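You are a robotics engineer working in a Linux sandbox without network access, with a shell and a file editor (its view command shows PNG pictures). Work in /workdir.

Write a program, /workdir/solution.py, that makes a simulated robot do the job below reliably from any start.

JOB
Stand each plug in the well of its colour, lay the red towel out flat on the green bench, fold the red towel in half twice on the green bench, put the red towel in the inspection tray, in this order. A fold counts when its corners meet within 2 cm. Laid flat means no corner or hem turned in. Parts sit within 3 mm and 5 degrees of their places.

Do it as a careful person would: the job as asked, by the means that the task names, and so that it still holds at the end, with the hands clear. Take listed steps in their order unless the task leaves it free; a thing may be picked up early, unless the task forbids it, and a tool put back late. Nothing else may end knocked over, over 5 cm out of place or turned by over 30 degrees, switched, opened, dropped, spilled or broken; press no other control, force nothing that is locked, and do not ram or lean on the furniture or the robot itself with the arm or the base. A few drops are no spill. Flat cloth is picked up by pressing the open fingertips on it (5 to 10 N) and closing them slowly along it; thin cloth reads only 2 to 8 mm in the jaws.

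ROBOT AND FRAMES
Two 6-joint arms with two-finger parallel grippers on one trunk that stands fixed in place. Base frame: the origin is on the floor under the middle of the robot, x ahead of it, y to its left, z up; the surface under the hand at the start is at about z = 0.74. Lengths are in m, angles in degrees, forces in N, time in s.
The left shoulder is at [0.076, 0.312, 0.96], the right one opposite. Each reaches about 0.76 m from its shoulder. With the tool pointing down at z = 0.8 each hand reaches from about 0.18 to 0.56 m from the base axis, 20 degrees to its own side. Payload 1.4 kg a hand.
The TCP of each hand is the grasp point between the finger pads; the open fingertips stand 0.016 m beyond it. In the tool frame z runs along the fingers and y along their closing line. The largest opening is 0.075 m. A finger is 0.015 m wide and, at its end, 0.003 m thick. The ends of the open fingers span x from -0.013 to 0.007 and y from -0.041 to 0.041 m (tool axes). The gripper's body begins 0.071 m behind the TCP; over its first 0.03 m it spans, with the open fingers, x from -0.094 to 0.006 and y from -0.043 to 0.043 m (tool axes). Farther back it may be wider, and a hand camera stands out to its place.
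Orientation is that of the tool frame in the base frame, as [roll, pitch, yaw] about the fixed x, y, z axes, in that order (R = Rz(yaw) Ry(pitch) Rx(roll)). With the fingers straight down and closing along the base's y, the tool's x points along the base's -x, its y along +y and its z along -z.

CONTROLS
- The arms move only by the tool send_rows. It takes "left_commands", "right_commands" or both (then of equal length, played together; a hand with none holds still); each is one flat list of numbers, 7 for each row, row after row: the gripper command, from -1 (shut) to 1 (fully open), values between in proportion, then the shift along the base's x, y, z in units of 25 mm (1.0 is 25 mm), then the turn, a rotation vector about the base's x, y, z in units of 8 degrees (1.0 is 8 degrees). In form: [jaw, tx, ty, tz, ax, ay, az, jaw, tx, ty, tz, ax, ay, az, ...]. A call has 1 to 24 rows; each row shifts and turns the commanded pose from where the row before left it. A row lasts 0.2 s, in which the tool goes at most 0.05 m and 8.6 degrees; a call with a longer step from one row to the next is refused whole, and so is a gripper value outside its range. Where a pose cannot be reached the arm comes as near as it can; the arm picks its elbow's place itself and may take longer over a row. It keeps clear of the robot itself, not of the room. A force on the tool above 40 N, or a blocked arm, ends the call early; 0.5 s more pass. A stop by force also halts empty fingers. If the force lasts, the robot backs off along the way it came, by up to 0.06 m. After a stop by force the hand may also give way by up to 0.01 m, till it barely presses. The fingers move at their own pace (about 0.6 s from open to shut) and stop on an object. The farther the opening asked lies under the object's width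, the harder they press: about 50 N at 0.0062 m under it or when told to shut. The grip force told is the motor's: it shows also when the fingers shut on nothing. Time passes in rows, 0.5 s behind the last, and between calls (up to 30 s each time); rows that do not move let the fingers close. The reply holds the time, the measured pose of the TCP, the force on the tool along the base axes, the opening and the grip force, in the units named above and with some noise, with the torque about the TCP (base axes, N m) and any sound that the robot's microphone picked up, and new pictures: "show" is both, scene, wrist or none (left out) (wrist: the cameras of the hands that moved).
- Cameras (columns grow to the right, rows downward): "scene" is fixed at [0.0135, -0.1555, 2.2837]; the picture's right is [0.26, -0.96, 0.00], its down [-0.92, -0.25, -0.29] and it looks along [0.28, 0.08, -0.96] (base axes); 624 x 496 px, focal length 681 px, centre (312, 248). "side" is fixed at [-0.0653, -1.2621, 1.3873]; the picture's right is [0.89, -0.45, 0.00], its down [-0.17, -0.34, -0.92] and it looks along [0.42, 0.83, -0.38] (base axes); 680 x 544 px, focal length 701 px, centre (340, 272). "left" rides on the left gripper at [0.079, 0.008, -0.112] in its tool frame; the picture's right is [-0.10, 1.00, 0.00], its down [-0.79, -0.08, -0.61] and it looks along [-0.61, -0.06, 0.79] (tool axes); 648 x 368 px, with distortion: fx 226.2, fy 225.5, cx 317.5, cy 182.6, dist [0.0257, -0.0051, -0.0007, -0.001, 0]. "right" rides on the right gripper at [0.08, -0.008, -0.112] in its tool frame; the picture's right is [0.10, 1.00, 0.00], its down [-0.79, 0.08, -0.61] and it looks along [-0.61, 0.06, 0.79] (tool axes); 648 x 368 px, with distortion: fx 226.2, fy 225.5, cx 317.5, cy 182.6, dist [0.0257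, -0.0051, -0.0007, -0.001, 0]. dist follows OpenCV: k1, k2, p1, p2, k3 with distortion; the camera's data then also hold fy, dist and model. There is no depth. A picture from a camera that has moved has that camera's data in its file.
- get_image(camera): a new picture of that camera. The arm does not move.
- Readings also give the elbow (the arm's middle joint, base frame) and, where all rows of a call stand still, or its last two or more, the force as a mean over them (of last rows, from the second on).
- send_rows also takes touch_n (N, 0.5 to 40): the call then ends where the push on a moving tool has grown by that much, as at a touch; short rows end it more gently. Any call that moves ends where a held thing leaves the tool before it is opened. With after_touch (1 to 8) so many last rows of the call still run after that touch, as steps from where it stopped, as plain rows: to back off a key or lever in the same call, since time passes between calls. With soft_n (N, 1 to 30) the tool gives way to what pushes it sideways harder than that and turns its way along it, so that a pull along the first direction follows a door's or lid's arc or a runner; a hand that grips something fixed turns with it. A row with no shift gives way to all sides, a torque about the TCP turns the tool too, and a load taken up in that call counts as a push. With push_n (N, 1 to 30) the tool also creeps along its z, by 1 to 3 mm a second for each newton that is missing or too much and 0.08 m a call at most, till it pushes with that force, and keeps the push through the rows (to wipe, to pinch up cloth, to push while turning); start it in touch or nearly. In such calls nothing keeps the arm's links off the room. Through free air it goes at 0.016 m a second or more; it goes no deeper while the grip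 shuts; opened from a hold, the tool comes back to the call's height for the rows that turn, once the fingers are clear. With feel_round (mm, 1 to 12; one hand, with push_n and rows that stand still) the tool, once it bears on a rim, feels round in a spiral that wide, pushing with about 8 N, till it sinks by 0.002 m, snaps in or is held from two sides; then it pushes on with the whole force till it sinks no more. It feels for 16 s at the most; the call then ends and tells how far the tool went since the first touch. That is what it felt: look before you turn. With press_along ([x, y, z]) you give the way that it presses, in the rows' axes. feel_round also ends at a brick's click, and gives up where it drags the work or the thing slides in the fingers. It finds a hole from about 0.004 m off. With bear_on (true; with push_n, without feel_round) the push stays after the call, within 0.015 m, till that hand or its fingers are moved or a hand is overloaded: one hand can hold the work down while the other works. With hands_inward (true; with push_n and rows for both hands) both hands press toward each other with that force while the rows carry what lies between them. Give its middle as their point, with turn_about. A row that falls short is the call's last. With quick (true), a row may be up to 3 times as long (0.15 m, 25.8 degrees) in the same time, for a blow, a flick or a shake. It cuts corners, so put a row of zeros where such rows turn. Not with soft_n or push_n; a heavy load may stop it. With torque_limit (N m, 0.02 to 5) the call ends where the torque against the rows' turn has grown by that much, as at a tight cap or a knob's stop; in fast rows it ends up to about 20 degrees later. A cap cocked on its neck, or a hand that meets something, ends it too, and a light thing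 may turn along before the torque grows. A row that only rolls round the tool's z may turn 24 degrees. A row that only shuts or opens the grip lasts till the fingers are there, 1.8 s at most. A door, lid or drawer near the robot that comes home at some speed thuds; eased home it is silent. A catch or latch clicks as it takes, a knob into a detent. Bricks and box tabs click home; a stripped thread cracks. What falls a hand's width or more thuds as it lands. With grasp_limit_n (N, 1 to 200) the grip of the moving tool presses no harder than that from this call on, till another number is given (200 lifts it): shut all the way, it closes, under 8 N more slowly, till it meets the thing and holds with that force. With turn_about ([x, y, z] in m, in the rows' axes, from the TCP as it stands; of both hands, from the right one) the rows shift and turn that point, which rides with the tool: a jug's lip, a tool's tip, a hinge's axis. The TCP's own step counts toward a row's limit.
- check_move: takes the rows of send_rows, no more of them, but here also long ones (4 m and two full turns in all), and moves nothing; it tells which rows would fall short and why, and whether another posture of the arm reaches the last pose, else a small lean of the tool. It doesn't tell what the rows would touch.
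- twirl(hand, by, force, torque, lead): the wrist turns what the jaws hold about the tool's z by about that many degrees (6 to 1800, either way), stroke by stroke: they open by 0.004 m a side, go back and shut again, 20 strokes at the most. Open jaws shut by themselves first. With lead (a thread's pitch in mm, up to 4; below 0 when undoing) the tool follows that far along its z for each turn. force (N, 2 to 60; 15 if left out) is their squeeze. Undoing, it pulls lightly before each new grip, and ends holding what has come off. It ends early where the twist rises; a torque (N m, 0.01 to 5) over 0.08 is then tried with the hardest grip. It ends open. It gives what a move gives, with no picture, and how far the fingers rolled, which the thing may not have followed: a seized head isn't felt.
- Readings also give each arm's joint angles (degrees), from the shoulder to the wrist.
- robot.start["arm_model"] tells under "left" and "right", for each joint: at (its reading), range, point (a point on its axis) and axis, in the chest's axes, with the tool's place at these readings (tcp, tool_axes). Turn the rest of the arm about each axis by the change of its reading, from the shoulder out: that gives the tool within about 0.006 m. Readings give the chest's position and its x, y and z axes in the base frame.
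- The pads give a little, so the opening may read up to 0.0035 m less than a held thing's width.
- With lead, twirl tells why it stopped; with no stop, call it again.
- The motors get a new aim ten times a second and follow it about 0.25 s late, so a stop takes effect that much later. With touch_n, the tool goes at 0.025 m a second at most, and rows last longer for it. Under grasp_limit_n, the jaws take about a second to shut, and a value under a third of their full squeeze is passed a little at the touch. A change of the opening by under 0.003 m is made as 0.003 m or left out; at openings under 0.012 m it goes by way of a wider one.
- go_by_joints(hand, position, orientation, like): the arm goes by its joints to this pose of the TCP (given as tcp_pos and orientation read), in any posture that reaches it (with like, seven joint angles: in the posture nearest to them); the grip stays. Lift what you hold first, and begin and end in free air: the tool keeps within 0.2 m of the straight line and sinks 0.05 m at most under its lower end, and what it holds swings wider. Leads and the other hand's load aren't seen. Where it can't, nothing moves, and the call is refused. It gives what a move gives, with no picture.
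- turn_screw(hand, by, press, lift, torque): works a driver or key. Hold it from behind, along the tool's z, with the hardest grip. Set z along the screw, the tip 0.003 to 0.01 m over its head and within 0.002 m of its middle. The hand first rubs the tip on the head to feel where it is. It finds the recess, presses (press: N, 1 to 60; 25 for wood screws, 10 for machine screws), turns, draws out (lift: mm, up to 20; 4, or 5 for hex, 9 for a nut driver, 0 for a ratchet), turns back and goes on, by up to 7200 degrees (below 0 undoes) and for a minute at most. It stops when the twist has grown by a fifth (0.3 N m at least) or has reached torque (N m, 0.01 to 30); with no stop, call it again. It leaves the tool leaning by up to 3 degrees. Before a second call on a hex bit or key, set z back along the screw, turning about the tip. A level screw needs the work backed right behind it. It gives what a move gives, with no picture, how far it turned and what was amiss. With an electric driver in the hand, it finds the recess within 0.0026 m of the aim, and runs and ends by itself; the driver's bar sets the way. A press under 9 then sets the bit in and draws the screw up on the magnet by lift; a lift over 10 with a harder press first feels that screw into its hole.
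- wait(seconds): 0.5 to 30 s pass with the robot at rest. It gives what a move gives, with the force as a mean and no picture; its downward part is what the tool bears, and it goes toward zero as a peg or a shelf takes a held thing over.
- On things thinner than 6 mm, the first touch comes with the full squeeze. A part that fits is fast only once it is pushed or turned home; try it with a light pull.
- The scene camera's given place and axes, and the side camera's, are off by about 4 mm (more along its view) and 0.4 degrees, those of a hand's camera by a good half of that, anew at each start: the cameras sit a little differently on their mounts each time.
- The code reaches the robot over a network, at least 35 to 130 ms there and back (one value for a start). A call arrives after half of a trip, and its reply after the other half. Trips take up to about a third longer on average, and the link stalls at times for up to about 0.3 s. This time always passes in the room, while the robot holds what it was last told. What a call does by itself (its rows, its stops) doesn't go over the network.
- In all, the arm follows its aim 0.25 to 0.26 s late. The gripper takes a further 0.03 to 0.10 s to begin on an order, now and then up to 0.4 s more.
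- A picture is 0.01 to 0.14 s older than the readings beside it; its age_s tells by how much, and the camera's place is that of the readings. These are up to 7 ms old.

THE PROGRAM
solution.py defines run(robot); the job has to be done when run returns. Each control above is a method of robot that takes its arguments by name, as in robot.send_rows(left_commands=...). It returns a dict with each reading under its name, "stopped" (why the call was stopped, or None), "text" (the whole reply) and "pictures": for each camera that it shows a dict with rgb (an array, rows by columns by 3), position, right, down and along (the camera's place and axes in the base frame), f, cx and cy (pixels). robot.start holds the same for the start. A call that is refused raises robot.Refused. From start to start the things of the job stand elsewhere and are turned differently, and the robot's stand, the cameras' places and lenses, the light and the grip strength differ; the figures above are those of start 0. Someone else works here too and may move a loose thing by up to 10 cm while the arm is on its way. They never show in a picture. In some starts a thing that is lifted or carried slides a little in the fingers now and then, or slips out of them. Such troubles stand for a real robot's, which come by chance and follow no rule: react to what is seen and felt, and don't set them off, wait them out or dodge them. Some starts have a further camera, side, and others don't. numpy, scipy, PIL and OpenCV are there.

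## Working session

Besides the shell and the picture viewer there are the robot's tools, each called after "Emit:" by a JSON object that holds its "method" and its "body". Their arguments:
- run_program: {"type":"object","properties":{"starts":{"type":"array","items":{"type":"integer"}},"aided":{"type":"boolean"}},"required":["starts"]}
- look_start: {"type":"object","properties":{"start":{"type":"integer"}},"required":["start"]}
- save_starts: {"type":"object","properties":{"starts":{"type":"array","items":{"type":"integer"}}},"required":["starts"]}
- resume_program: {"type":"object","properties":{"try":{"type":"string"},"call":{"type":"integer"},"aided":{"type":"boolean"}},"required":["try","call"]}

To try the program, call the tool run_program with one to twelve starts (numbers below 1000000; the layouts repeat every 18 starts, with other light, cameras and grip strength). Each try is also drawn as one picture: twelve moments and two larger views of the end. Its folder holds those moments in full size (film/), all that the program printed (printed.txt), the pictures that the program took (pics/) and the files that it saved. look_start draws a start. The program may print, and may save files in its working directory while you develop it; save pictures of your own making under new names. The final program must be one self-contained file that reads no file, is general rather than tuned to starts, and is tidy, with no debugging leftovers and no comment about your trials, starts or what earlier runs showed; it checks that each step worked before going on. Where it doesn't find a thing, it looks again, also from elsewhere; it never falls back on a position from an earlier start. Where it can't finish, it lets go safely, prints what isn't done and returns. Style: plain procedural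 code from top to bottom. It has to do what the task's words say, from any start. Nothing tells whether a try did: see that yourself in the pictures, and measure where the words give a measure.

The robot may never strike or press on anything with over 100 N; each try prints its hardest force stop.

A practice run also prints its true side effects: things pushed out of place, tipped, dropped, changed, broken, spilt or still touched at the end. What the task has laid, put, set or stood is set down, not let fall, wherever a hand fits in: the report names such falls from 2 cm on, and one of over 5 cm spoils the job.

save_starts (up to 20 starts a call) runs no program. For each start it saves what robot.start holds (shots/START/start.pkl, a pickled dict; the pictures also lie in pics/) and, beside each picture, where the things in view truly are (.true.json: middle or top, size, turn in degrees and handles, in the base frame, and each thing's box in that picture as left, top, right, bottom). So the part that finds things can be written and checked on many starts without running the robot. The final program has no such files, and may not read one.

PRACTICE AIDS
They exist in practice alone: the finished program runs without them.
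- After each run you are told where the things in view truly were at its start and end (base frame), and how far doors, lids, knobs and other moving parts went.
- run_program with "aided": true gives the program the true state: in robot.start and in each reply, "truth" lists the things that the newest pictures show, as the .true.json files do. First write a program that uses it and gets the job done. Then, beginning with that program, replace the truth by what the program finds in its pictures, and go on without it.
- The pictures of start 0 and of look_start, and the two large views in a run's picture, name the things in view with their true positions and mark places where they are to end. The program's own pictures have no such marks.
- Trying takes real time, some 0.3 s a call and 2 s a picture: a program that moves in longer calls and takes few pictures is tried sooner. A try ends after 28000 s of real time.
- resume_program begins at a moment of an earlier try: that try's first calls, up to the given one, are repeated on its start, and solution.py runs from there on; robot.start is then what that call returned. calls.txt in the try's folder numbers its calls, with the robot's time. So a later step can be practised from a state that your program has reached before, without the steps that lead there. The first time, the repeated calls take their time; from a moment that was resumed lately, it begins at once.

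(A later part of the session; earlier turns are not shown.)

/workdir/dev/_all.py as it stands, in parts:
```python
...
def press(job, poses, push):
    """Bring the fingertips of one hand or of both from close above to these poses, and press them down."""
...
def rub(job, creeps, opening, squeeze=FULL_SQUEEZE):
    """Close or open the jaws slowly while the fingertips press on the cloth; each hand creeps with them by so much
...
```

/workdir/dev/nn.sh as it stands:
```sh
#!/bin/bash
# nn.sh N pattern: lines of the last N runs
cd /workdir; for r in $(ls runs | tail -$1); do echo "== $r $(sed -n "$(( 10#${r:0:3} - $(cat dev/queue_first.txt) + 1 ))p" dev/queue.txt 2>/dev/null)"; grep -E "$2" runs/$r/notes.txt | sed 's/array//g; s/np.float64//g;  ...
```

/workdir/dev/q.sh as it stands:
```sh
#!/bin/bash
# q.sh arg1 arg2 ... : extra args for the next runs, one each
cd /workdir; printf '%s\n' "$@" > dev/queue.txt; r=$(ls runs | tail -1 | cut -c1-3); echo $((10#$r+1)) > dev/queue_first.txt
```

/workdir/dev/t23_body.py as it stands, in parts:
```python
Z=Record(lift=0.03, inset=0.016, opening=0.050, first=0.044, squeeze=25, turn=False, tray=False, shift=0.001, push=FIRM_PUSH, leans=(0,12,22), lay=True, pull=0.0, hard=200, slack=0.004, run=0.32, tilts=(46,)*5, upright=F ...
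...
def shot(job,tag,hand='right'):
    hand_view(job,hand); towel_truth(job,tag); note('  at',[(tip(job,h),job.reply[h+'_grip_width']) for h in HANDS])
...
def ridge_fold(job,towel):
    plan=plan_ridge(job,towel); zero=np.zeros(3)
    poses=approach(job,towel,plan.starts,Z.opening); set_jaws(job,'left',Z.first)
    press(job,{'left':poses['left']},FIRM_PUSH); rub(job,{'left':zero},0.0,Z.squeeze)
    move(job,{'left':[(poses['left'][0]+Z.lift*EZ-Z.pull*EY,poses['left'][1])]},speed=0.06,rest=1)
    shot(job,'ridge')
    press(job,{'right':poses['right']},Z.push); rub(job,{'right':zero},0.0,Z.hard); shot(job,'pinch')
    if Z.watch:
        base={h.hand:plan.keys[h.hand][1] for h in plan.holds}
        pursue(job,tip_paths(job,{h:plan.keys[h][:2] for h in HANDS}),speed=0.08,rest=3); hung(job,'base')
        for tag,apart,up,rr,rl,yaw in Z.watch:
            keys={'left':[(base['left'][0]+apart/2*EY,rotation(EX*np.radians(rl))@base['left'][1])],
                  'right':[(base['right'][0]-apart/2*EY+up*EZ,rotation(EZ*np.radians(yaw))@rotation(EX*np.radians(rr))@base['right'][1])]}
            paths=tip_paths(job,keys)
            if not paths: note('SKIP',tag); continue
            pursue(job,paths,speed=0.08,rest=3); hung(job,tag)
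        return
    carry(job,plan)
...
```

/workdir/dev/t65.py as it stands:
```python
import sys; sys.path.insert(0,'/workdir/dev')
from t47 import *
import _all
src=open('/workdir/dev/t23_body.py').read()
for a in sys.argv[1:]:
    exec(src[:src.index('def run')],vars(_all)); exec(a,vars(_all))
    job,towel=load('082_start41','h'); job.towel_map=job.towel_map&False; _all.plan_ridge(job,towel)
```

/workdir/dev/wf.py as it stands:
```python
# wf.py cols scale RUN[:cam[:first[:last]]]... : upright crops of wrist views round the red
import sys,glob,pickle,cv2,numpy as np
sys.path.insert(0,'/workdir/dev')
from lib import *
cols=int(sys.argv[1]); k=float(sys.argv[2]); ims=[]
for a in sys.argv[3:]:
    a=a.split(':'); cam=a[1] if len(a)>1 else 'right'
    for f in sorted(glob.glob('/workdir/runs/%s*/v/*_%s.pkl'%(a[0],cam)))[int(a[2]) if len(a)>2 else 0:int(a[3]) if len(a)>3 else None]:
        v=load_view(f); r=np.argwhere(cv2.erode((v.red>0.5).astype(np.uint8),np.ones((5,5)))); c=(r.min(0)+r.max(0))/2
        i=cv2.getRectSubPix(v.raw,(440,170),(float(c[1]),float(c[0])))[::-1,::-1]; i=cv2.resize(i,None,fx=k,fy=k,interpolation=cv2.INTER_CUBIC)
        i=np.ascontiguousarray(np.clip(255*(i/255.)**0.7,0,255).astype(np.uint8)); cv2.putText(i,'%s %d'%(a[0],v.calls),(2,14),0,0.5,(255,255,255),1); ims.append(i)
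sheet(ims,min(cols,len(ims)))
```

View /workdir/dev/a.png

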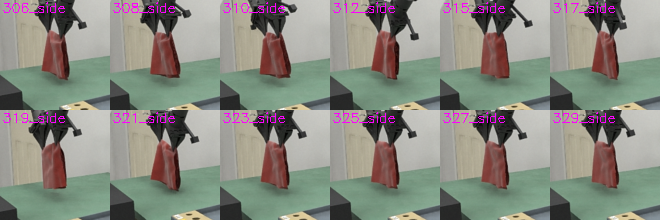

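```bash
cd /workdir; for r in runs/06[6-9]* runs/07[0134]*; do echo "== $r $(grep -h "^\[[0-9]*\] Z" $r/notes.txt | cut -c1-400)"; grep -hE "pinched|TOWEL (end|pleat|pinch)" $r/notes.txt | tail -4 | sed 's/F \[[^]]*\]//' | cut -c1-170; done 2>/dev/null | head -60; grep -n "PUSH\b.*=\|^TOUCH" src/00_head.py
python3 - <<'E'
s=open('dev/t23_body.py').read()
s=s.replace("press(job,{'right':poses['right']},Z.push); rub(job,{'right':zero},0.0,Z.hard); shot(job,'pinch')",
"globals()['FIRM_PUSH']=Z.push; press(job,{'right':poses['right']},Z.push); rub(job,{'right':zero},0.0,Z.hard); shot(job,'pinch')")
open('dev/t23_body.py','w').write(s)
E
A="Z.opening=0.042;Z.hard=25;Z.lift=0.05;Z.pull=0.012;Z.inset=0.020;Z.shift=-0.002;Z.push=18"; B="Z.opening=0.064;Z.hard=25;Z.lift=0.05;Z.pull=0.012;Z.inset=0.020;Z.shift=-0.002;Z.push=18"
python3 dev/t65.py "$A" "$B" | sed 's/array//g' | cut -c1-200; dev/go.sh t23_body.py 082_start41 h 234 ""; dev/q.sh "$A" "$B"
```

```text
== runs/066_start41 
[162] pinched right [-0.333  0.037  0.018]  w 0.0744 1.2  [-0.336  0.041  0.003]
== runs/067_start41 
== runs/068_start41 
[157] pinched right [-0.318  0.038  0.017]  w 0.0738 0.0  [-0.319  0.038  0.001]
== runs/069_start41 
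[201] TOWEL pleat [-0.31   0.347  0.001  0.02   0.303  0.001 -0.032 -0.049  0.001 -0.362 -0.002  0.004] open 0.93 top 0.016 gaps [333. 484. 353. 356. 489. 333.]
[256] pinched left [-0.156  0.251  0.017]  w 0.0022 17.7  [-0.152  0.25   0.002]
[256] pinched right [-0.149  0.104  0.017]  w 0.0022 22.0  [-0.145  0.105  0.002]
[257] TOWEL pleat [ 0.008  0.128  0.001  0.009  0.085  0.001 -0.325  0.071  0.001 -0.338  0.128  0.002] open 0.52 top 0.023 gaps [ 43. 338. 346. 334. 350.  58.]
== runs/070_start41 
[275] TOWEL pleat [-0.011  0.123  0.001 -0.016  0.095  0.001 -0.303  0.088  0.001 -0.271  0.123  0.001] open 0.4 top 0.033 gaps [ 28. 294. 260. 287. 257.  47.]
[309] pinched right [-0.084 -0.072  0.019]  w 0.0102 19.1  [-0.081 -0.071  0.003]
[310] TOWEL pleat [-0.037  0.091  0.001 -0.026  0.08   0.008 -0.023  0.078  0.009 -0.058  0.058  0.009] open 0.25 top 0.034 gaps [17. 21. 40.  4. 39. 40.]
[317] pinched right [-0.102 -0.351  0.026]  w 0.0496 0.1  [-0.099 -0.348  0.011]
== runs/071_start41 
[252] TOWEL pleat [-0.007  0.1    0.001 -0.012  0.098  0.002 -0.3    0.086  0.002 -0.299  0.087  0.001] open 0.42 top 0.039 gaps [  5. 293. 292. 288. 287.   2.]
[292] pinched right [-0.101 -0.075  0.019]  w 0.0053 25.3  [-0.101 -0.075  0.003]
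[293] TOWEL pleat [-0.024  0.079  0.002 -0.015  0.06   0.003 -0.009  0.054  0.002 -0.013  0.062  0.001] open 0.24 top 0.029 gaps [21. 29. 20.  9.  3.  9.]
[300] pinched right [-0.087 -0.36   0.031]  w 0.0698 0.0  [-0.084 -0.361  0.015]
== runs/073_start41 
[246] pinched right [-0.159  0.105  0.018]  w 0.0031 24.3  [-0.159  0.113  0.005]
[247] TOWEL pleat [ 0.003  0.095  0.001 -0.001  0.091  0.002 -0.301  0.073  0.001 -0.305  0.075  0.002] open 0.45 top 0.028 gaps [  6. 305. 309. 301. 304.   5.]
[273] pinched right [-0.195  0.113  0.018]  w 0.005 11.7  [-0.195  0.114  0.002]
[274] TOWEL pleat [-0.114  0.085  0.015 -0.136  0.081  0.012 -0.162  0.089  0.015 -0.157  0.084  0.013] open 0.25 top 0.033 gaps [23. 48. 43. 27. 21.  7.]
== runs/074_start41 [232] Z {'home': -0.01, 'turn': False, 'lift': True, 'push': 8, 'stage': [0.03, 0.018], 'tray': False} {'opening': 0.044, 'squeeze': 25, 'least': 0.0027, 'most': 0.008, 'inset': 0.013, 'shift': 0.001, 'slack': 0.004, 'lean': 0, 'creep': 0.0, 'dip': 0.0}
[255] pinched right [-0.158  0.104  0.019]  w 0.0167 1.3  [-0.158  0.112  0.005]
[258] pinched left [-0.163  0.248  0.018]  w 0.0037 26.8  [-0.163  0.24   0.004]
[258] pinched right [-0.158  0.105  0.019]  w 0.0025 23.7  [-0.158  0.113  0.005]
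[260] TOWEL pleat [ 0.005  0.098  0.001  0.     0.094  0.002 -0.3    0.073  0.001 -0.307  0.076  0.002] open 0.45 top 0.028 gaps [  6. 306. 313. 301. 308.   8.]
56:TOUCH = 12.0
61:LIGHT_PUSH, FIRM_PUSH = 4.0, 8.0
[0] PLAN (np.float64(7.539565158019156), [(([-0.147,  0.25 ,  0.   ]), -90, 30), (([-0.148,  0.109,  0.   ]), 90, 30)], [(([-0.124,  0.116,  0.19 ]), 5), (([-0.029,  0.114,  0.19 ]), 24), (([0.043, 0.
[0] PLAN (np.float64(7.6093994473093245), [(([-0.147,  0.25 ,  0.   ]), -90, 22), (([-0.148,  0.109,  0.   ]), 90, 38)], [(([-0.124,  0.115,  0.19 ]), 4), (([-0.029,  0.113,  0.19 ]), 22), (([0.043, 0
2600 solution.py
resume 082_start41 call 234
```

Emit:
{"method": "resume_program", "body": {"try": "082_start41", "call": 234, "aided": true}}

```text
start 41: the program ran to its end; ended at 487 s after 32 calls; force stops 0; side effects: kt white on the floor; kt yellow on the floor; kt orange on the floor; kt green on the floor; kt blue on the floor; kt black on the floor; picture: runs/108_start41/film.png
truly, at the start (base frame, m): white setting plug middle [0.359, 0.187, 0.768], turned -33.0 degrees; yellow setting plug middle [0.316, 0.2, 0.768], turned -112.0 degrees; orange setting plug middle [0.542, 0.149, 0.768], turned 27.0 degrees; green setting plug middle [0.463, 0.13, 0.768], turned -95.0 degrees; blue setting plug middle [0.477, 0.247, 0.768], turned -91.0 degrees; black setting plug middle [0.356, 0.131, 0.768], turned -125.0 degrees; red towel middle [0.462, -0.087, 0.76], its own corners [[0.484, -0.096, 0.741], [0.523, -0.2, 0.755], [0.392, -0.033, 0.741], [0.467, 0.024, 0.741]], 21% lying open; green bench top [0.598, -0.18, 0.74], turned -90.0 degrees; inspection tray top [0.497, -0.47, 0.744], turned -90.0 degrees; inspection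 tray middle [0.458, -0.47, 0.752], turned -90.0 degrees
truly, at the end (base frame, m): white setting plug middle [0.026, 0.76, 0.009], turned -1.0 degrees; yellow setting plug middle [0.302, 0.302, 0.01], turned 57.0 degrees; green setting plug middle [0.081, 0.516, 0.012], turned 130.0 degrees; blue setting plug middle [0.218, 1.214, 0.013], turned -37.0 degrees; black setting plug middle [0.153, 0.713, 0.013], turned -10.0 degrees; red towel middle [0.4, -0.017, 0.744], its own corners [[0.488, -0.101, 0.751], [0.457, -0.114, 0.745], [0.479, -0.103, 0.746], [0.486, -0.1, 0.746]], 27% lying open; green bench top [0.598, -0.18, 0.74], turned -90.0 degrees; inspection tray top [0.497, -0.47, 0.744], turned -90.0 degrees; inspection tray middle [0.458, -0.47, 0.752], turned -90.0 degrees
```

Emit:
{"method": "resume_program", "body": {"try": "082_start41", "call": 234, "aided": true}}

```text
start 41: the program ran to its end; ended at 489 s after 33 calls; force stops 0; side effects: kt white on the floor; kt yellow on the floor; kt orange on the floor; kt green on the floor; kt blue on the floor; kt black on the floor; picture: runs/109_start41/film.png
truly, at the start (base frame, m): white setting plug middle [0.359, 0.187, 0.768], turned -33.0 degrees; yellow setting plug middle [0.316, 0.2, 0.768], turned -112.0 degrees; orange setting plug middle [0.542, 0.149, 0.768], turned 27.0 degrees; green setting plug middle [0.463, 0.13, 0.768], turned -95.0 degrees; blue setting plug middle [0.477, 0.247, 0.768], turned -91.0 degrees; black setting plug middle [0.356, 0.131, 0.768], turned -125.0 degrees; red towel middle [0.462, -0.087, 0.76], its own corners [[0.484, -0.096, 0.741], [0.523, -0.2, 0.755], [0.392, -0.033, 0.741], [0.467, 0.024, 0.741]], 21% lying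 open; green bench top [0.598, -0.18, 0.74], turned -90.0 degrees; inspection tray top [0.497, -0.47, 0.744], turned -90.0 degrees; inspection tray middle [0.458, -0.47, 0.752], turned -90.0 degrees
truly, at the end (base frame, m): white setting plug middle [0.026, 0.76, 0.009], turned -1.0 degrees; yellow setting plug middle [0.302, 0.302, 0.01], turned 57.0 degrees; blue setting plug middle [0.218, 1.214, 0.013], turned -37.0 degrees; red towel middle [0.398, -0.013, 0.745], its own corners [[0.49, -0.098, 0.747], [0.453, -0.106, 0.748], [0.466, -0.108, 0.749], [0.49, -0.091, 0.742]], 27% lying open; green bench top [0.598, -0.18, 0.74], turned -90.0 degrees; inspection tray top [0.497, -0.47, 0.744], turned -90.0 degrees; inspection tray middle [0.458, -0.47, 0.752], turned -90.0 degrees
```

```bash
cd /workdir; dev/nn.sh 2 "TOWEL (ridge|pinch|carr|end)|pinched|carried right" | cut -c1-300; python3 dev/wf.py 3 1.5 108:right:1 109:right:1
```

```text
== 108_start41 Z.opening=0.042;Z.hard=25;Z.lift=0.05;Z.pull=0.012;Z.inset=0.020;Z.shift=-0.002;Z.push=18
[249] pinched left [-.144 .247 .018] F [0.0, 1.1, 10.0] w .0034 24.5 [-.144 .239 .004]
[251] TOWEL ridge [ .025 .115 .001 .023 .111 .001 -.321 .101 .001 -.316 .098 .001] open 0.46 top .054 gaps [ 4. 346. 341. 344. 339. 6.]
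[256] pinched right [-0.14 .118 .016] F [-0.5, -1.8, 18.8] w .0031 25.2 [-.139 .127 .003]
[257] TOWEL pinch [ .017 .113 .001 .011 .109 .002 -.297 0.09 .001 -.292 .089 .001] open 0.43 top .055 gaps [ 7. 315. 310. 309. 304. 5.]
[259] carried right [.023 .104 .185] F [-1.3, -0.9, -0.7] w .0028 23.4 [.033 .111 .174] -38.9836
[260] TOWEL carried [.057 .098 0.01 .057 .082 .037 .036 .097 .009 .054 .102 .009] open 0.08 top .201 gaps [31. 21. 5. 38. 35. 19.]
[262] carried right [-.282 .114 .024] F [0.3, 1.1, -1.1] w .0028 24.0 [-.273 .121 .013] -34.4572
[263] TOWEL carried [-.112 .078 .013 -.144 .066 .005 -.121 .077 .006 -.115 0.08 .006] open 0.25 top .025 gaps [35. 11. 8. 26. 32. 7.]
[266] TOWEL end [-0.11 .079 .011 -.141 .066 .005 -.119 .077 .006 -.112 0.08 .006] open 0.27 top .023 gaps [34. 10. 5. 25. 32. 8.]
== 109_start41 Z.opening=0.064;Z.hard=25;Z.lift=0.05;Z.pull=0.012;Z.inset=0.020;Z.shift=-0.002;Z.push=18
[248] pinched left [-.144 .248 .018] F [0.6, 1.4, 11.0] w .0037 22.3 [-.144 .242 .003]
[250] TOWEL ridge [ .027 .114 .001 .025 .109 .002 -.322 .103 .001 -.317 .101 .001] open 0.47 top .055 gaps [ 5. 349. 344. 347. 342. 5.]
[257] pinched right [-.138 .122 .015] F [-0.3, -1.4, 19.1] w .004 24.2 [-.138 .133 .004]
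[258] TOWEL pinch [ .013 .111 .002 -.011 .105 .001 -.279 0.09 .001 -.286 .094 .002] open 0.4 top .056 gaps [ 25. 293. 299. 268. 275. 8.]
[260] carried right [.022 .101 .179] F [-0.4, 0.1, 0.9] w .0037 23.2 [.032 0.11 0.17 ] -36.7738
[261] TOWEL carried [.043 .089 .008 0.04 .083 .038 0.04 .082 .019 .042 .096 .007] open 0.08 top .198 gaps [31. 13. 7. 19. 34. 19.]
[263] carried right [-.278 .122 .026] F [0.7, -0.9, -1.4] w .0037 23.8 [-.271 .132 .016] -27.8414
[264] TOWEL carried [-.112 .082 .009 -0.15 .075 .008 -.136 .072 .008 -.111 .088 .004] open 0.24 top .032 gaps [39. 26. 8. 14. 41. 30.]
[267] TOWEL end [-.108 .082 .007 -.145 .074 .008 -.132 .072 .009 -.108 .089 .002] open 0.27 top 0.03 gaps [38. 26. 9. 13. 40. 30.]
```

View /workdir/dev/a.png

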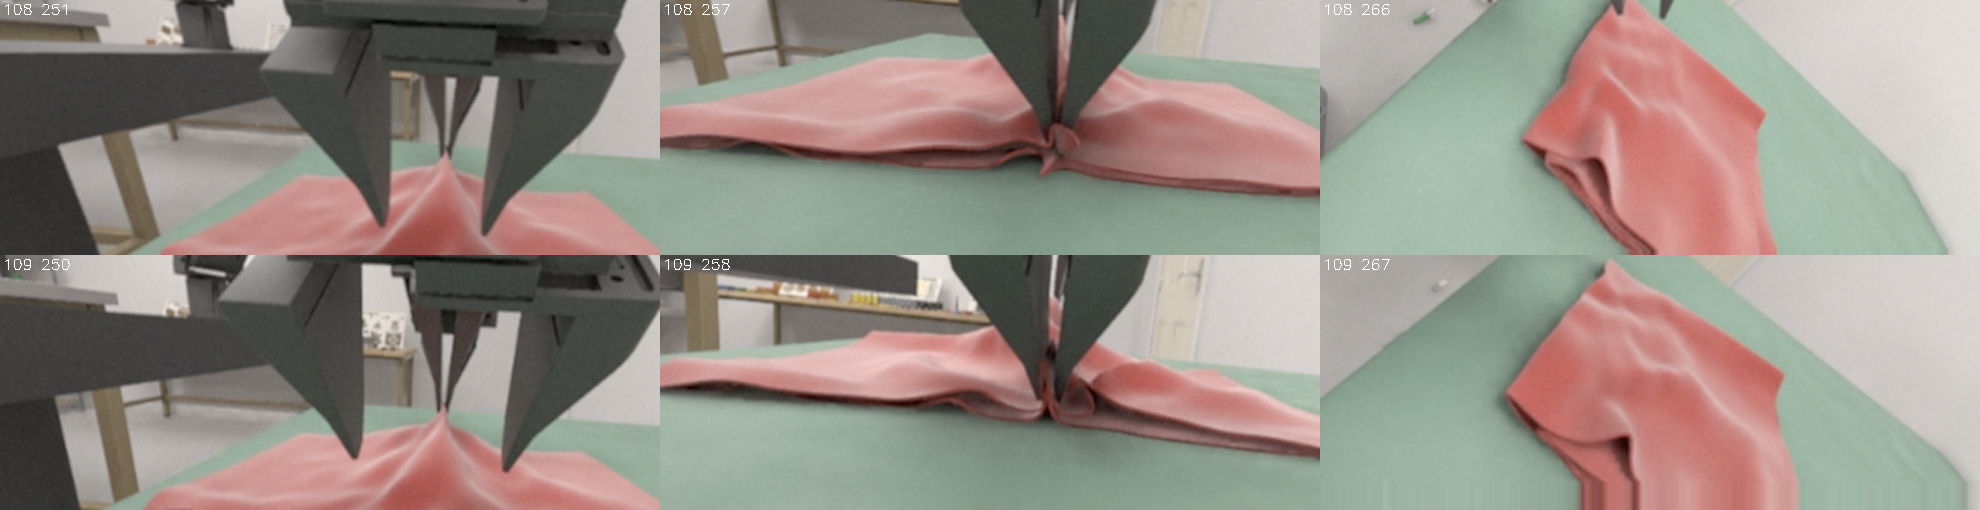

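```bash
cd /workdir; cat src/40_motion.py | sed -n 36,260p; sed -n 40,75p src/00_head.py
```

```text
def stand_mask(job, view):
    """The pixels of a view that the slab under the arms covers."""
    return shape_mask(view, (np.array(list(itertools.product(*np.transpose(SLAB)))) - job.origin) @ job.frame)


def box_distance(points, low, high):
    return length(np.maximum(np.maximum(low - points, points - high), 0))


def leaflet_distance(job, points):
    if job.leaflet is None:
        return np.ones(np.shape(points)[:-1])
    local = (points - job.leaflet.foot) @ job.leaflet.axes
    return box_distance(local, [0, -job.leaflet.half, -0.2], [0.3, job.leaflet.half, 0.315])


def fixed_distance(job, points):
    """Distance of points from the robot's own stand, from the leaflet and from the row of plugs once it is complete."""
    in_base = points @ job.frame.T + job.origin
    distances = [box_distance(in_base, *SLAB), box_distance(in_base, *POST), leaflet_distance(job, points)]
    if len(job.seated) == len(COLOURS):
        distances.append(box_distance((points - in_rack(job.rack, WELLS_MIDDLE)) @ rotation(EZ * job.rack[2]), *PLUG_ROW))
    return np.min(distances, 0)


def arm_gap(balls, others):
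    return (length(balls[0][:, None] - others[0]) - balls[1][:, None] - others[1]).min()


def room(job, hand, q, opening=FULL_OPEN, other=None):
    """Least gap between this arm and the stand, the leaflet and the other arm."""
    middles, radii = arm_balls(job, hand, q, opening)
    gap = (fixed_distance(job, middles) - radii)[:-2].min()
    return gap if other is None else min(gap, arm_gap((middles, radii), other))


def other_hand(hand):
    return HANDS[1 - HANDS.index(hand)]


def is_holding(job, hand):
    return job.arms[hand].least_width > 0


def other_balls(job, hand):
    return arm_balls(job, other_hand(hand), read_joints(job, other_hand(hand)))


def send(job, rows, **options):
    """Play rows (by hand) in calls of 24 at most, until one is stopped."""
    count = len(next(iter(rows.values())))
    show = options.pop("show", None)
    for first in range(0, count, 24):
        commands = {hand + "_commands": np.ravel(steps[first:first + 24]).tolist() for hand, steps in rows.items()}
        last = {"show": show} if show and first + 24 >= count else {}
        job.reply = job.robot.send_rows(**commands, **options, **last)
        for hand in HANDS:
            if job.reply[hand + "_grip_width"] < job.arms[hand].least_width:
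                job.arms[hand].least_width = -1.0
                raise Slipped("it slipped out of the %s hand" % hand)
        if job.reply["stopped"]:
            return False
    return True


def jaw(job, hand):
    return float(np.clip(2 * job.arms[hand].opening / FULL_OPEN - 1, -1, 1))


def follow(job, paths, speed=0.15, rest=0, **options):
    """Lead hands through poses of the motors (base frame) in straight lines, in step with each other."""
    rows = {hand: [] for hand in paths}
    here = {hand: read_pose(job.reply, hand) for hand in paths}
    for goals in zip(*paths.values()):
        goals = dict(zip(paths, goals))
        steps = {hand: np.r_[(goals[hand][0] - here[hand][0]) / 0.025,
                             np.degrees(rotation_vector(goals[hand][1] @ here[hand][1].T)) / 8] for hand in paths}
        count = max(1, *(int(np.ceil(max(length(step[:3]) / (8 * speed), length(step[3:]) / min(1.0, 8 * speed))))
                         for step in steps.values()))
        for hand in paths:
            rows[hand] += [[jaw(job, hand), *steps[hand] / count]] * count
        here = goals
    for hand in paths:
        rows[hand] += [[jaw(job, hand), 0, 0, 0, 0, 0, 0]] * rest
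    return send(job, rows, **options)


def move(job, paths, **options):
    """Lead hands through true poses (bench frame) in straight lines."""
    return follow(job, {hand: [chain(hand, motor_joints(job, hand, np.asarray(place, float), axes))[:2]
                               for place, axes in path] for hand, path in paths.items()}, **options)


def shift(job, hand, by, **options):
    place, axes = read_pose(job.reply, hand)
    return follow(job, {hand: [(place + job.frame @ by, axes)]}, **options)


def set_jaws(job, hands, opening, rows=1, **options):
    """Open or shut the jaws of one hand or of several, over so many rows."""
    steps = {}
    for hand in [hands] if isinstance(hands, str) else hands:
        before = 2 * job.reply[hand + "_grip_width"] / FULL_OPEN - 1
        job.arms[hand].opening, job.arms[hand].least_width = opening, -1.0
        steps[hand] = [[value, 0, 0, 0, 0, 0, 0] for value in np.linspace(min(before, 1), jaw(job, hand), rows + 1)[1:]]
    return send(job, steps, **options)


def joint_path(job, hand, goal, height):
    """Joint angles from here to the goal with the fingertips at least so high, clear of everything; or None."""
    here, other = read_joints(job, hand), other_balls(job, hand)
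    opening = job.reply[hand + "_grip_width"]

    def raised(q, by):
        place, axes, _ = chain(hand, q)
        return joints_for(hand, place + by * EZ, axes)

    def tip_height(q):
        return chain(hand, q)[0][2] - TIP - job.origin[2]

    wanted = min(0.015, room(job, hand, here, opening, other) - 0.003, room(job, hand, goal, opening, other) - 0.003)
    lowest = min(height, tip_height(here), tip_height(goal)) - 0.01
    folded = lambda q: np.r_[q[0], FOLDED[1:5], q[5]]
    for stops in ([], [raised((here + goal) / 2, 0.05)], [raised(here, 0.06), raised(goal, 0.06)],
                  [raised(here, 0.14), raised(goal, 0.14)], [folded((here + goal) / 2)], [folded(here), folded(goal)]):
        stops = [here, *stops, goal]
        path = []
        for a, b in zip(stops, stops[1:]):
            turn = np.degrees(max(np.abs(b - a).max(), length(rotation_vector(chain(hand, b)[1] @ chain(hand, a)[1].T))))
            path += list(np.linspace(a, b, 2 + int(max(turn / 7.5, length(chain(hand, b)[0] - chain(hand, a)[0]) / 0.036)))[1:])
        if all(slack(q) > min(0, slack(here)) and tip_height(q) > lowest and room(job, hand, q, opening, other) > wanted
               for q in path):
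            return path
    return None


def swing(job, hand, goal, height=0.10, beside=False, **options):
    """Go through free air to these joint angles. The other arm makes way, unless this one is to work beside it."""
    path = joint_path(job, hand, goal, height)
    tight = path is None or min(arm_gap(arm_balls(job, hand, q), other_balls(job, hand)) for q in path) < 0.05
    if tight and not beside and not is_holding(job, other_hand(hand)):
        park(job, other_hand(hand), away=True)
        path = joint_path(job, hand, goal, height)
    if path is None:
        raise Trouble("the %s arm has no clear way" % hand)
    return follow(job, {hand: [chain(hand, q)[:2] for q in path]}, **{"speed": 0.22, **options})


def travel(job, hand, place, axes, height=0.10, beside=False, **options):
    """Go to a pose by way of free air: up, across and down."""
    here, held = pose(job, hand)
    if here[2] - TIP < height - 0.01:
        move(job, {hand: [(at_height(here, height + TIP), held)]})
    if place[2] - TIP >= height - 0.01:
        return swing(job, hand, motor_joints(job, hand, place, axes), height, beside, **options)
    swing(job, hand, motor_joints(job, hand, at_height(place, height + TIP), axes), height, beside)
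    return move(job, {hand: [(place, axes)]}, **options)


FOLDED = np.radians([0, -28, 118, 82, 0, 0])


def covered_share(job, hand, q, points):
    """The share of these points that the arm would hide from the scene camera."""
    middles, radii = arm_balls(job, hand, q)
    sights = unit(points - job.scene.place)
    off = length(np.cross(sights[:, None], middles - job.scene.place))
    return np.mean(np.any(off < 1.15 * radii + 0.02, 1))


def park(job, hand, keep_in_view=None, away=False):
    """Fold the arm out of the way of the other one, or out of the scene camera's sight of some points."""
    here = read_joints(job, hand)
    if keep_in_view is not None and covered_share(job, hand, here, keep_in_view) == 0:
        return
    outward = 1 if hand == "left" else -1
    choices = [np.r_[np.radians(turn) * outward, FOLDED[1:]] for turn in ([75] if away else range(-60, 136, 15))]
    cost = lambda q: abs(q[0] - here[0]) + (0 if away else 300 * covered_share(job, hand, q, keep_in_view))
    place, axes = pose(job, hand)
    if place[2] < 0.10:
        move(job, {hand: [(at_height(place, 0.11), axes)]})
    for q in sorted(choices, key=cost):
        if np.abs(q - here).max() < 0.05:
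            return
        path = joint_path(job, hand, q, 0.10)
        if path is not None:
            follow(job, {hand: [chain(hand, step)[:2] for step in path]}, speed=0.22)
            return
ARM_BASE = {"left": np.array([0.06, 0.3, 0.96]), "right": np.array([0.06, -0.3, 0.96])}
SHOULDER_OUT, UPPER_ARM, FOREARM, WRIST = 0.02, 0.264, 0.2523, 0.074
FOREARM_BEND = np.radians(13.76)
TCP_FROM_WRIST = np.array([0.044, 0.0, 0.1665])
JOINT_RANGE = np.radians([[-148, 148], [-88, 118], [22, 175], [-88, 88], [-88, 88], [-118, 118]])
SLAB = ([-0.10, -0.43, 0.797], [0.16, 0.43, 0.86])
POST = ([-0.14, -0.05, 0.0], [-0.02, 0.05, 2.0])
FULL_OPEN = 0.075
TIP = 0.016

# Handling the plugs.
GRIP_HEIGHT = 0.045
PLUG_OPENING = 0.030
CARRY_RISE = 0.09
RELAY_COST = 3.0
HOLDS = list(itertools.product(HANDS, (0, 12, 24, 36, 46, 54, 60, -15, -30, -42, -48)))
TOUCH = 12.0

# Handling the towel.
CLOTH_LEAST = 0.0007
LONGEST_HANG = 0.47
LIGHT_PUSH, FIRM_PUSH = 4.0, 8.0
FULL_SQUEEZE = 200
SLIDE_OPENING = 0.070
CORNER_MISSING = 0.011
SPAN_SHORT = 0.022

# The map of the bench: x down the rows, y along the columns.
CELL = 0.002
MAP_HALF = BENCH_HALF + 0.10


class Trouble(Exception):
    """A step of the job could not be done."""
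```

```bash
cd /workdir; sed -n 80,200p src/75_slide.py; cat src/72_outline.py src/90_run.py dev/batch_tail.py dev/variants.py dev/bb.sh
```

```text
    middle = end + rotation(EZ * square) @ (far.tip + 0.045 * far.inward - middle)
    aside = rotation(EZ * square) @ np.cross(far.inward, EZ) * (far.span / 2 - 0.06)
    home = towel_home(job) + (TOWEL_SIDE / 2 - 0.045) * EX, np.pi / 2 - heading(aside)
    return out, out and plan_slide(job, {"left": middle + aside, "right": middle - aside}, middle, [home], 0.008)


def comb(job, towel):
    """Let the near side hang over the edge of the bench, where whatever is turned in falls open, and pull it back.
    One hand always presses on the towel, so that it cannot slide off."""
    out, back = plan_comb(job, towel)
    if not back:
        return False
    note("COMB")  #DEV
    if slide(job, towel, out):
        poses = {hand: on_floor(*start) for hand, start in back.starts.items()}
        for hand, (place, axes) in poses.items():
            go_vertically(job, hand, 0.05)
            move(job, {hand: [(place + 0.05 * EZ, axes)]})
            press(job, {hand: (place, axes)}, LIGHT_PUSH)
        glide(job, back, poses)
    return True


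def iron(job, towel):
    """Open each corner that is turned in: one finger pins the towel while the other strokes outward over it."""
    holds, around = [], surroundings(job)
    for corner in four_corners(towel):
        point = corner.meeting + np.clip(2 * corner.missing + 0.015, 0.05, 0.13) * corner.inward
        spots = [Record(point=point, closing=heading(corner.inward) + turn, opening=0.014, cost=(turn / 0.3) ** 2) for turn in (0, -0.4, 0.4)]
        if corner.missing > CORNER_MISSING:
            holds += sorted((hold for hand in HANDS for hold in pinch_holds(job, around, hand, spots)), key=lambda hold: hold.cost)[:1]
    for hold in holds:
        note("IRON", hold.hand, hold.point, hold.cost)  #DEV
        inward = direction(hold.closing)
        axes = dipped(hold.axes, inward, -0.03)
        poses = approach(job, towel, {hold.hand: (ground_place(hold.point, axes), axes)}, hold.opening)
        if not poses:
            break
        press(job, poses, FIRM_PUSH)
        rub(job, {hold.hand: 0.5 * inward}, FULL_OPEN - 0.001)
    return bool(holds)


def stretch(job, towel):
    """Pull out the ridges between the two corners that they bring nearest together."""
    for pair in corner_pairs(towel):
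        ends = sorted((corner.meeting + 0.06 * corner.inward for corner in pair.corners), key=lambda end: -end[1])
        middle = np.mean(ends, 0)
        plan = pair.short > SPAN_SHORT and plan_slide(job, dict(zip(HANDS, ends)), middle, [(middle, 0.0)], 0.02 + 0.5 * pair.short)
        if plan:
            note("STRETCH", pair.short, ends)  #DEV
            slide(job, towel, plan)
            return True
    return False


def smooth(job, towel, done):
    """Do the next step that a towel needs which lies open but for a strip, corners or ridges, and add it to those done.
    False if none is left to try."""
    if towel.area < 0.7 * TOWEL_SIDE ** 2 or not fills_rectangle(towel):
        return False
    near, right, far, left = (TOWEL_SIDE - side.span for side in sides_of(towel))
    steps = [] if max(near, far) > 0.07 else [comb] if max(left, right) > 0.022 else [iron, stretch, comb]
    for step in steps + ([stretch] if comb in done and max(left, right) < 0.04 else []):
        if done.count(step) < 2 + (step is stretch) and step(job, towel):
            done.append(step)
            return True
    return False


def plan_hem_lay(job, towel):
    plans = [(hem, plan_hem(job, towel, hem)) for hem in hems(towel)[:4] if hem.cost < 6]
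    return min(((2 * hem.cost + 0.3 * plan.cost, plan) for hem, plan in plans if plan), key=lambda pair: pair[0], default=(0, None))[1]


def flatten(job):
    """Lay the towel out and smooth it, until it is seen to lie flat where it can be folded."""
    done, hem_lays = [], 0
    for _ in range(50):
        towel = find_towel(job)
        checkpoint(job, "s%d" % DEV.calls)  #DEV
        if is_flat(towel, 1 + 0.1 * len(done)) and plan_fold(job, towel, 0):
            return
        try:
            if not smooth(job, towel, done):
                plan = plan_hem_lay(job, towel) if hem_lays < 3 and towel.area > 0.55 * TOWEL_SIDE ** 2 else None
                done, hem_lays = [], hem_lays + 1 if plan else 0
                note("BY HEM" if plan else "DRAG")  #DEV
                if plan:
                    take_and_lay(job, plan)
                else:
                    lay_by_ends(job, towel)
            let_go(job)
        except (Slipped, Trouble) as trouble:
            print("Starting again with the towel:", trouble)
            note("SLIPPED", repr(trouble))  #DEV
            set_down(job)
    raise Trouble("the towel would not lie flat")


# ---------------------------------------------------------------- the towel's outline

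def towel_in(view, z=0.004):
    """What a view shows of the towel: the places that it covers, its outline (anticlockwise), middle and area; or None."""
    red = (top_view(view, view.red, z) > 0.5) & (top_view(view, view.hidden, z) < 0.5)
    parts = blobs(grown(shrunk(grown(red, 1), 2), 1))
    if not parts or parts[0].sum() * CELL ** 2 < 0.002:
        return None
    covered = ndimage.binary_fill_holes(parts[0])
    points = at_height(map_place(np.argwhere(covered)), 0.0)
    border = cv2.findContours(covered.astype(np.uint8), cv2.RETR_EXTERNAL, cv2.CHAIN_APPROX_NONE)[0][0][:, 0, ::-1]
    return Record(covered=covered, points=points, outline=at_height(map_place(border), 0.0),
                  middle=points.mean(0), area=len(points) * CELL ** 2)


def corner_near(towel, end):
    """A tip of the outline, the way inward from it, and the angle that the towel fills round it."""
    near = towel.points[length(towel.points - end) < 0.045]
    return Record(tip=end, inward=unit(near.mean(0) - end), angle=2 * len(near) * CELL ** 2 / 0.045 ** 2)


def outermost(towel, outward):
    out = towel.outline @ outward
    end = towel.outline[np.argmax(out)]
    return corner_near(towel, towel.outline[(out > out.max() - 0.002) & (length(towel.outline - end) < 0.01)].mean(0))


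def corner_shift(view, corner):
    """How far from its known place a close view shows a corner; None if it doesn't show it."""
    steps = np.arange(-0.05, 0.05, 0.001)
    points = corner.tip + at_height(np.stack(np.meshgrid(steps, steps), -1), 0.003)
    pixels = project(view, points)
    red = shrunk((sample(view.red, pixels) > 0.35) & (sample(view.hidden, pixels) < 0.5) & in_picture(view, pixels), 1)
    offsets = at_height(points[red] - corner.tip, 0.0)
    if len(offsets) < 100:
        return None
    out = -offsets @ corner.inward - 0.25 * np.abs(offsets @ np.cross(EZ, corner.inward))
    moved = offsets[out > out.max() - 0.002].mean(0)
    return moved - 0.001 * corner.inward if length(moved) < 0.04 else None


def outline_corners(towel):
    """The tips of the outline, anticlockwise."""
    corners = []
    for corner in sorted((outermost(towel, direction(angle)) for angle in np.radians(np.arange(0, 360, 15))), key=lambda corner: corner.angle):
        if all(length(corner.tip - other.tip) > 0.035 for other in corners):
            corners.append(corner)
    return sorted(corners, key=lambda corner: heading(corner.tip - towel.middle))


def hems(towel):
    """Pairs of tips that may be the two ends of one side of the towel, with the towel on the left of the way from
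    the first to the second; the likeliest first. The far one is best: it trailed when the towel was laid out."""
    found = []
    for first, second in itertools.permutations(outline_corners(towel), 2):
        span, along = length(second.tip - first.tip), unit(second.tip - first.tip)
        beyond = np.max((towel.outline - first.tip) @ np.cross(along, EZ))
        chord = np.linspace(first.tip, second.tip, 12)
        wavy = length(chord[:, None] - towel.outline).min(1).max()
        if 0.24 < span < 0.38 and beyond < 0.035 and wavy < 0.045:
            blunt = sum((max(np.degrees(corner.angle) - 105, 0) / 15) ** 2 + (max(75 - np.degrees(corner.angle), 0) / 30) ** 2
                        for corner in (first, second))
            short = (max(TOWEL_SIDE - 0.015 - span, 0) / 0.03) ** 2
            found.append(Record(cost=blunt + short + (max(beyond, wavy) / 0.025) ** 2 + 1.5 * (1 - along[1]), ends=(first, second)))
    return sorted(found, key=lambda hem: hem.cost)


def four_corners(towel):
    """The corners (anticlockwise) of a towel that lies about as a rectangle. Beside its tip, each has the place where
    the lines of its two sides meet."""
    middle, short, long, yaw = bounding_rectangle(towel.outline)
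    offsets, lines = towel.outline - at_height(middle, 0.0), []
    for side in range(4):
        out, along = direction(yaw + side * np.pi / 2), direction(yaw + (side + 1) * np.pi / 2)
        near = (np.abs(offsets @ along) < 0.38 * (long, short)[side % 2]) & (offsets @ out > 0)
        slope, reach = np.polyfit(offsets[near] @ along, offsets[near] @ out + CELL / 2, 1) if near.sum() > 4 else (0.0, 0.0)
        lines.append(np.r_[(out - slope * along)[:2], reach])
    corners = []
    for side in range(4):
        pair, outward = np.array([lines[side - 1], lines[side]]), direction(yaw + (side - 0.5) * np.pi / 2)
        meeting = at_height(middle + np.linalg.lstsq(pair[:, :2], pair[:, 2], rcond=None)[0], 0.0)
        end = outermost(towel, outward).tip
        corners.append(Record(tip=end, inward=-outward, meeting=meeting, missing=(meeting - end) @ outward))
    return corners


def corner_pairs(towel):
    """Each two corners, with the share that their distance is short of the flat towel's; the shortest first."""
    corners = four_corners(towel)
    pairs = [Record(corners=(corners[a], corners[b]),
                    short=1 - length(corners[a].meeting - corners[b].meeting) / TOWEL_SIDE / np.sqrt(1 + (b - a == 2)))
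             for a, b in itertools.combinations(range(4), 2)]
    return sorted(pairs, key=lambda pair: -pair.short)


def sides_of(towel):
    """The near, right, far and left side of a towel that lies about as a rectangle: the middle, the way inward and the length."""
    corners = four_corners(towel)
    sides = [Record(tip=(a.meeting + b.meeting) / 2, inward=unit(np.cross(EZ, b.meeting - a.meeting)), span=length(b.meeting - a.meeting))
             for a, b in zip(corners, corners[1:] + corners[:1])]
    near = int(np.argmax([side.inward[0] for side in sides]))
    return sides[near:] + sides[:near]


def fills_rectangle(towel):
    _, short, long, _ = bounding_rectangle(towel.outline)
    return towel.area > 0.82 * short * long


def is_flat(towel, allowance=1.0):
    """Whether the outline is the whole square: no corner is missing, and no ridge draws two corners together."""
    note("FLAT", round(towel.area / TOWEL_SIDE ** 2, 3), fills_rectangle(towel) and (np.array([c.missing for c in four_corners(towel)]) * 1000, np.array([p.short for p in corner_pairs(towel)]) * 100))  #DEV
    return (fills_rectangle(towel) and towel.area > 0.955 * TOWEL_SIDE ** 2 and corner_pairs(towel)[0].short < SPAN_SHORT * allowance
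            and max(corner.missing for corner in four_corners(towel)) < CORNER_MISSING * allowance)


def has_shape(towel, folds, leeway=0.0):
    """Whether the outline is that of the towel laid flat and folded in half so many times."""
    if not fills_rectangle(towel):
        return False
    spans = np.sort([side.span for side in sides_of(towel)])
    missing = max(corner.missing for corner in four_corners(towel))
    note("SHAPE", folds, round(towel.area / TOWEL_SIDE ** 2, 3), spans * 1000, missing * 1000)  #DEV
    over = spans - TOWEL_SIDE * np.where(np.arange(4) < 2 * folds, 0.5, 1.0)
    return (over.min() > -0.015 and over.max() < 0.012 + 0.004 * folds and missing < 0.0125 + 0.004 * folds + leeway
            and towel.area > (0.955 - 0.04 * folds) * TOWEL_SIDE ** 2 / 2 ** folds)


def shows_towel(view, towel):
    """Whether a hand's view shows the towel where it was."""
    near = length(map_points()[..., :2] - view.tool[0][:2]) < 0.16
    seen = near & (top_view(view, 1 - view.hidden, 0.006) > 0.99)
    wrong = seen & ((top_view(view, view.red, 0.010) > 0.3) & ~grown(towel.covered, 8)
                    | (top_view(view, view.bench) > 0.5) & shrunk(towel.covered, 6))
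    note("  wrong", round(wrong.sum() * CELL ** 2 * 1e4, 1))  #DEV
    return wrong.sum() * CELL ** 2 < 0.0015


def find_towel(job):
    """The towel as the scene camera shows it, or else as a hand's camera does."""
    towel = towel_in(look_at_bench(job))
    towel_truth(job, "look"); side_shot(job)  #DEV
    for x, y in itertools.product((-0.25, 0.0), (0.0, 0.3, -0.3)):
        point = None if towel else next(viewpoints(job, np.array([x, y, 0.0])), None)
        if point:
            travel(job, point.hand, point.place, point.axes, rest=1)
            towel = towel_in(scene_view(job)) or towel_in(hand_view(job, point.hand))
    if towel is None:
        raise Trouble("the towel was not found")
    return towel


# ---------------------------------------------------------------- the whole job

def unseen_plugs(job):
    """The colours of the plugs that no close look shows in their wells."""
    unseen = list(COLOURS)
    for point in itertools.islice(viewpoints(job, in_rack(job.rack, WELLS_MIDDLE)), 4):
        travel(job, point.hand, point.place, point.axes, rest=1)
        view = hand_view(job, point.hand)
        unseen = [colour for colour in unseen if not shows_seated(job, view, colour)]
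        if not unseen:
            break
    return unseen


def do_towel(job):
    """Flatten the towel, fold it and put it away; begin again from flat whenever a step has spoilt it."""
    for _ in range(8):
        flatten(job)
        try:
            if fold_and_put_away(job):
                return
            print("The towel is not as it should be; starting again from flat.")
        except (Slipped, Trouble) as trouble:
            print("Starting again with the towel:", trouble)
            set_down(job)
        note("AGAIN")  #DEV
    raise Trouble("the towel is not folded and in the tray")


def run(robot):
    robot = Spy(robot)  #DEV
    job, undone = new_job(robot), ["plugs in their wells", "towel flattened, folded twice and in the tray"]
    try:
        survey(job)
        for hand in HANDS:
            calibrate(job, hand)
        checkpoint(job, "cal")  #DEV
        seat_plugs(job)
        checkpoint(job, "plugs")  #DEV
        undone = undone[1:]
        do_towel(job)
        undone = ["%s plug in its well" % colour for colour in unseen_plugs(job)]
        look_at_bench(job)
    except (Trouble, Slipped, robot.Refused) as trouble:
        print("Stopped:", trouble)
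        let_go(job)
    print("Not done: " + "; ".join(undone) if undone else "The job is done.")
def toss_plugs(job):
    """dev only: throw the plugs that stand in the towel's way off the bench, by the truth"""
    look_at_bench(job)
    for colour in COLOURS:
        t = true_plug(job, colour)
        if t and t[1] < 15: job.plugs[colour] = Record(foot=at_height(t[0], float(tray_height(job, t[0]))), up=EZ)
    for colour in list(job.plugs):
        plug = job.plugs[colour]
        takes = ways_to_hold(job, surroundings(job, colour), colour, plug.foot, plug.up, HOLDS, range(0, 360, 30))
        job.plugs.pop(colour)
        if not takes or (plug.foot[1] < -0.2 and tray_height(job, plug.foot) == 0): continue
        hold = min(takes.values(), key=lambda h: h.cost); hand = hold.hand
        place = grip_place(colour, plug.foot, EZ, hold.axes); job.arms[hand].opening = 0.04
        try:
            travel(job, hand, place + 0.08 * EZ, hold.axes)
            move(job, {hand: [(place, hold.axes)]}, rest=1); set_jaws(job, hand, 0.0)
            park(job, hand, away=True); set_jaws(job, hand, 0.04)
        except Trouble as e: note('toss', e)
    job.seated = set(COLOURS)
    job.plugs = {c: Record(foot=well_place(job.rack, c) + WELL_FLOOR * EZ, up=EZ) for c in COLOURS}
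_run = run
def run(robot):
    global seat_plugs, unseen_plugs
    n = start_number()
    DEV.force = True
    variants(n)
    if DEV.toss: seat_plugs, unseen_plugs = toss_plugs, lambda job: []
    note('VARIANT', [vars(p) for p in PLEATS])
    try: _run(robot)
    except SystemError as e: print(e)
    except Exception:
        import traceback; traceback.print_exc(); note('CRASH', traceback.format_exc()[-600:])
def variants(n):
    DEV.cap, DEV.toss = 440, True
    k = [54,55,56,57,58,60,61,62,64,65,68,71].index(n)
    vars(PLEATS[1]).update([dict(opening=0.044, lean=0), dict(opening=0.058, lean=0), dict(opening=0.072, lean=36)][k % 3])
    if k % 2: vars(PLEATS[2]).update(opening=0.070, inset=0.020, short=0.036)
#!/bin/bash
cd /workdir; cat src/*.py dev/devtools.py dev/batch_tail.py dev/variants.py > solution.py; python3 -m py_compile solution.py && wc -l solution.py; python3 -m pyflakes solution.py 2>&1 | head
```

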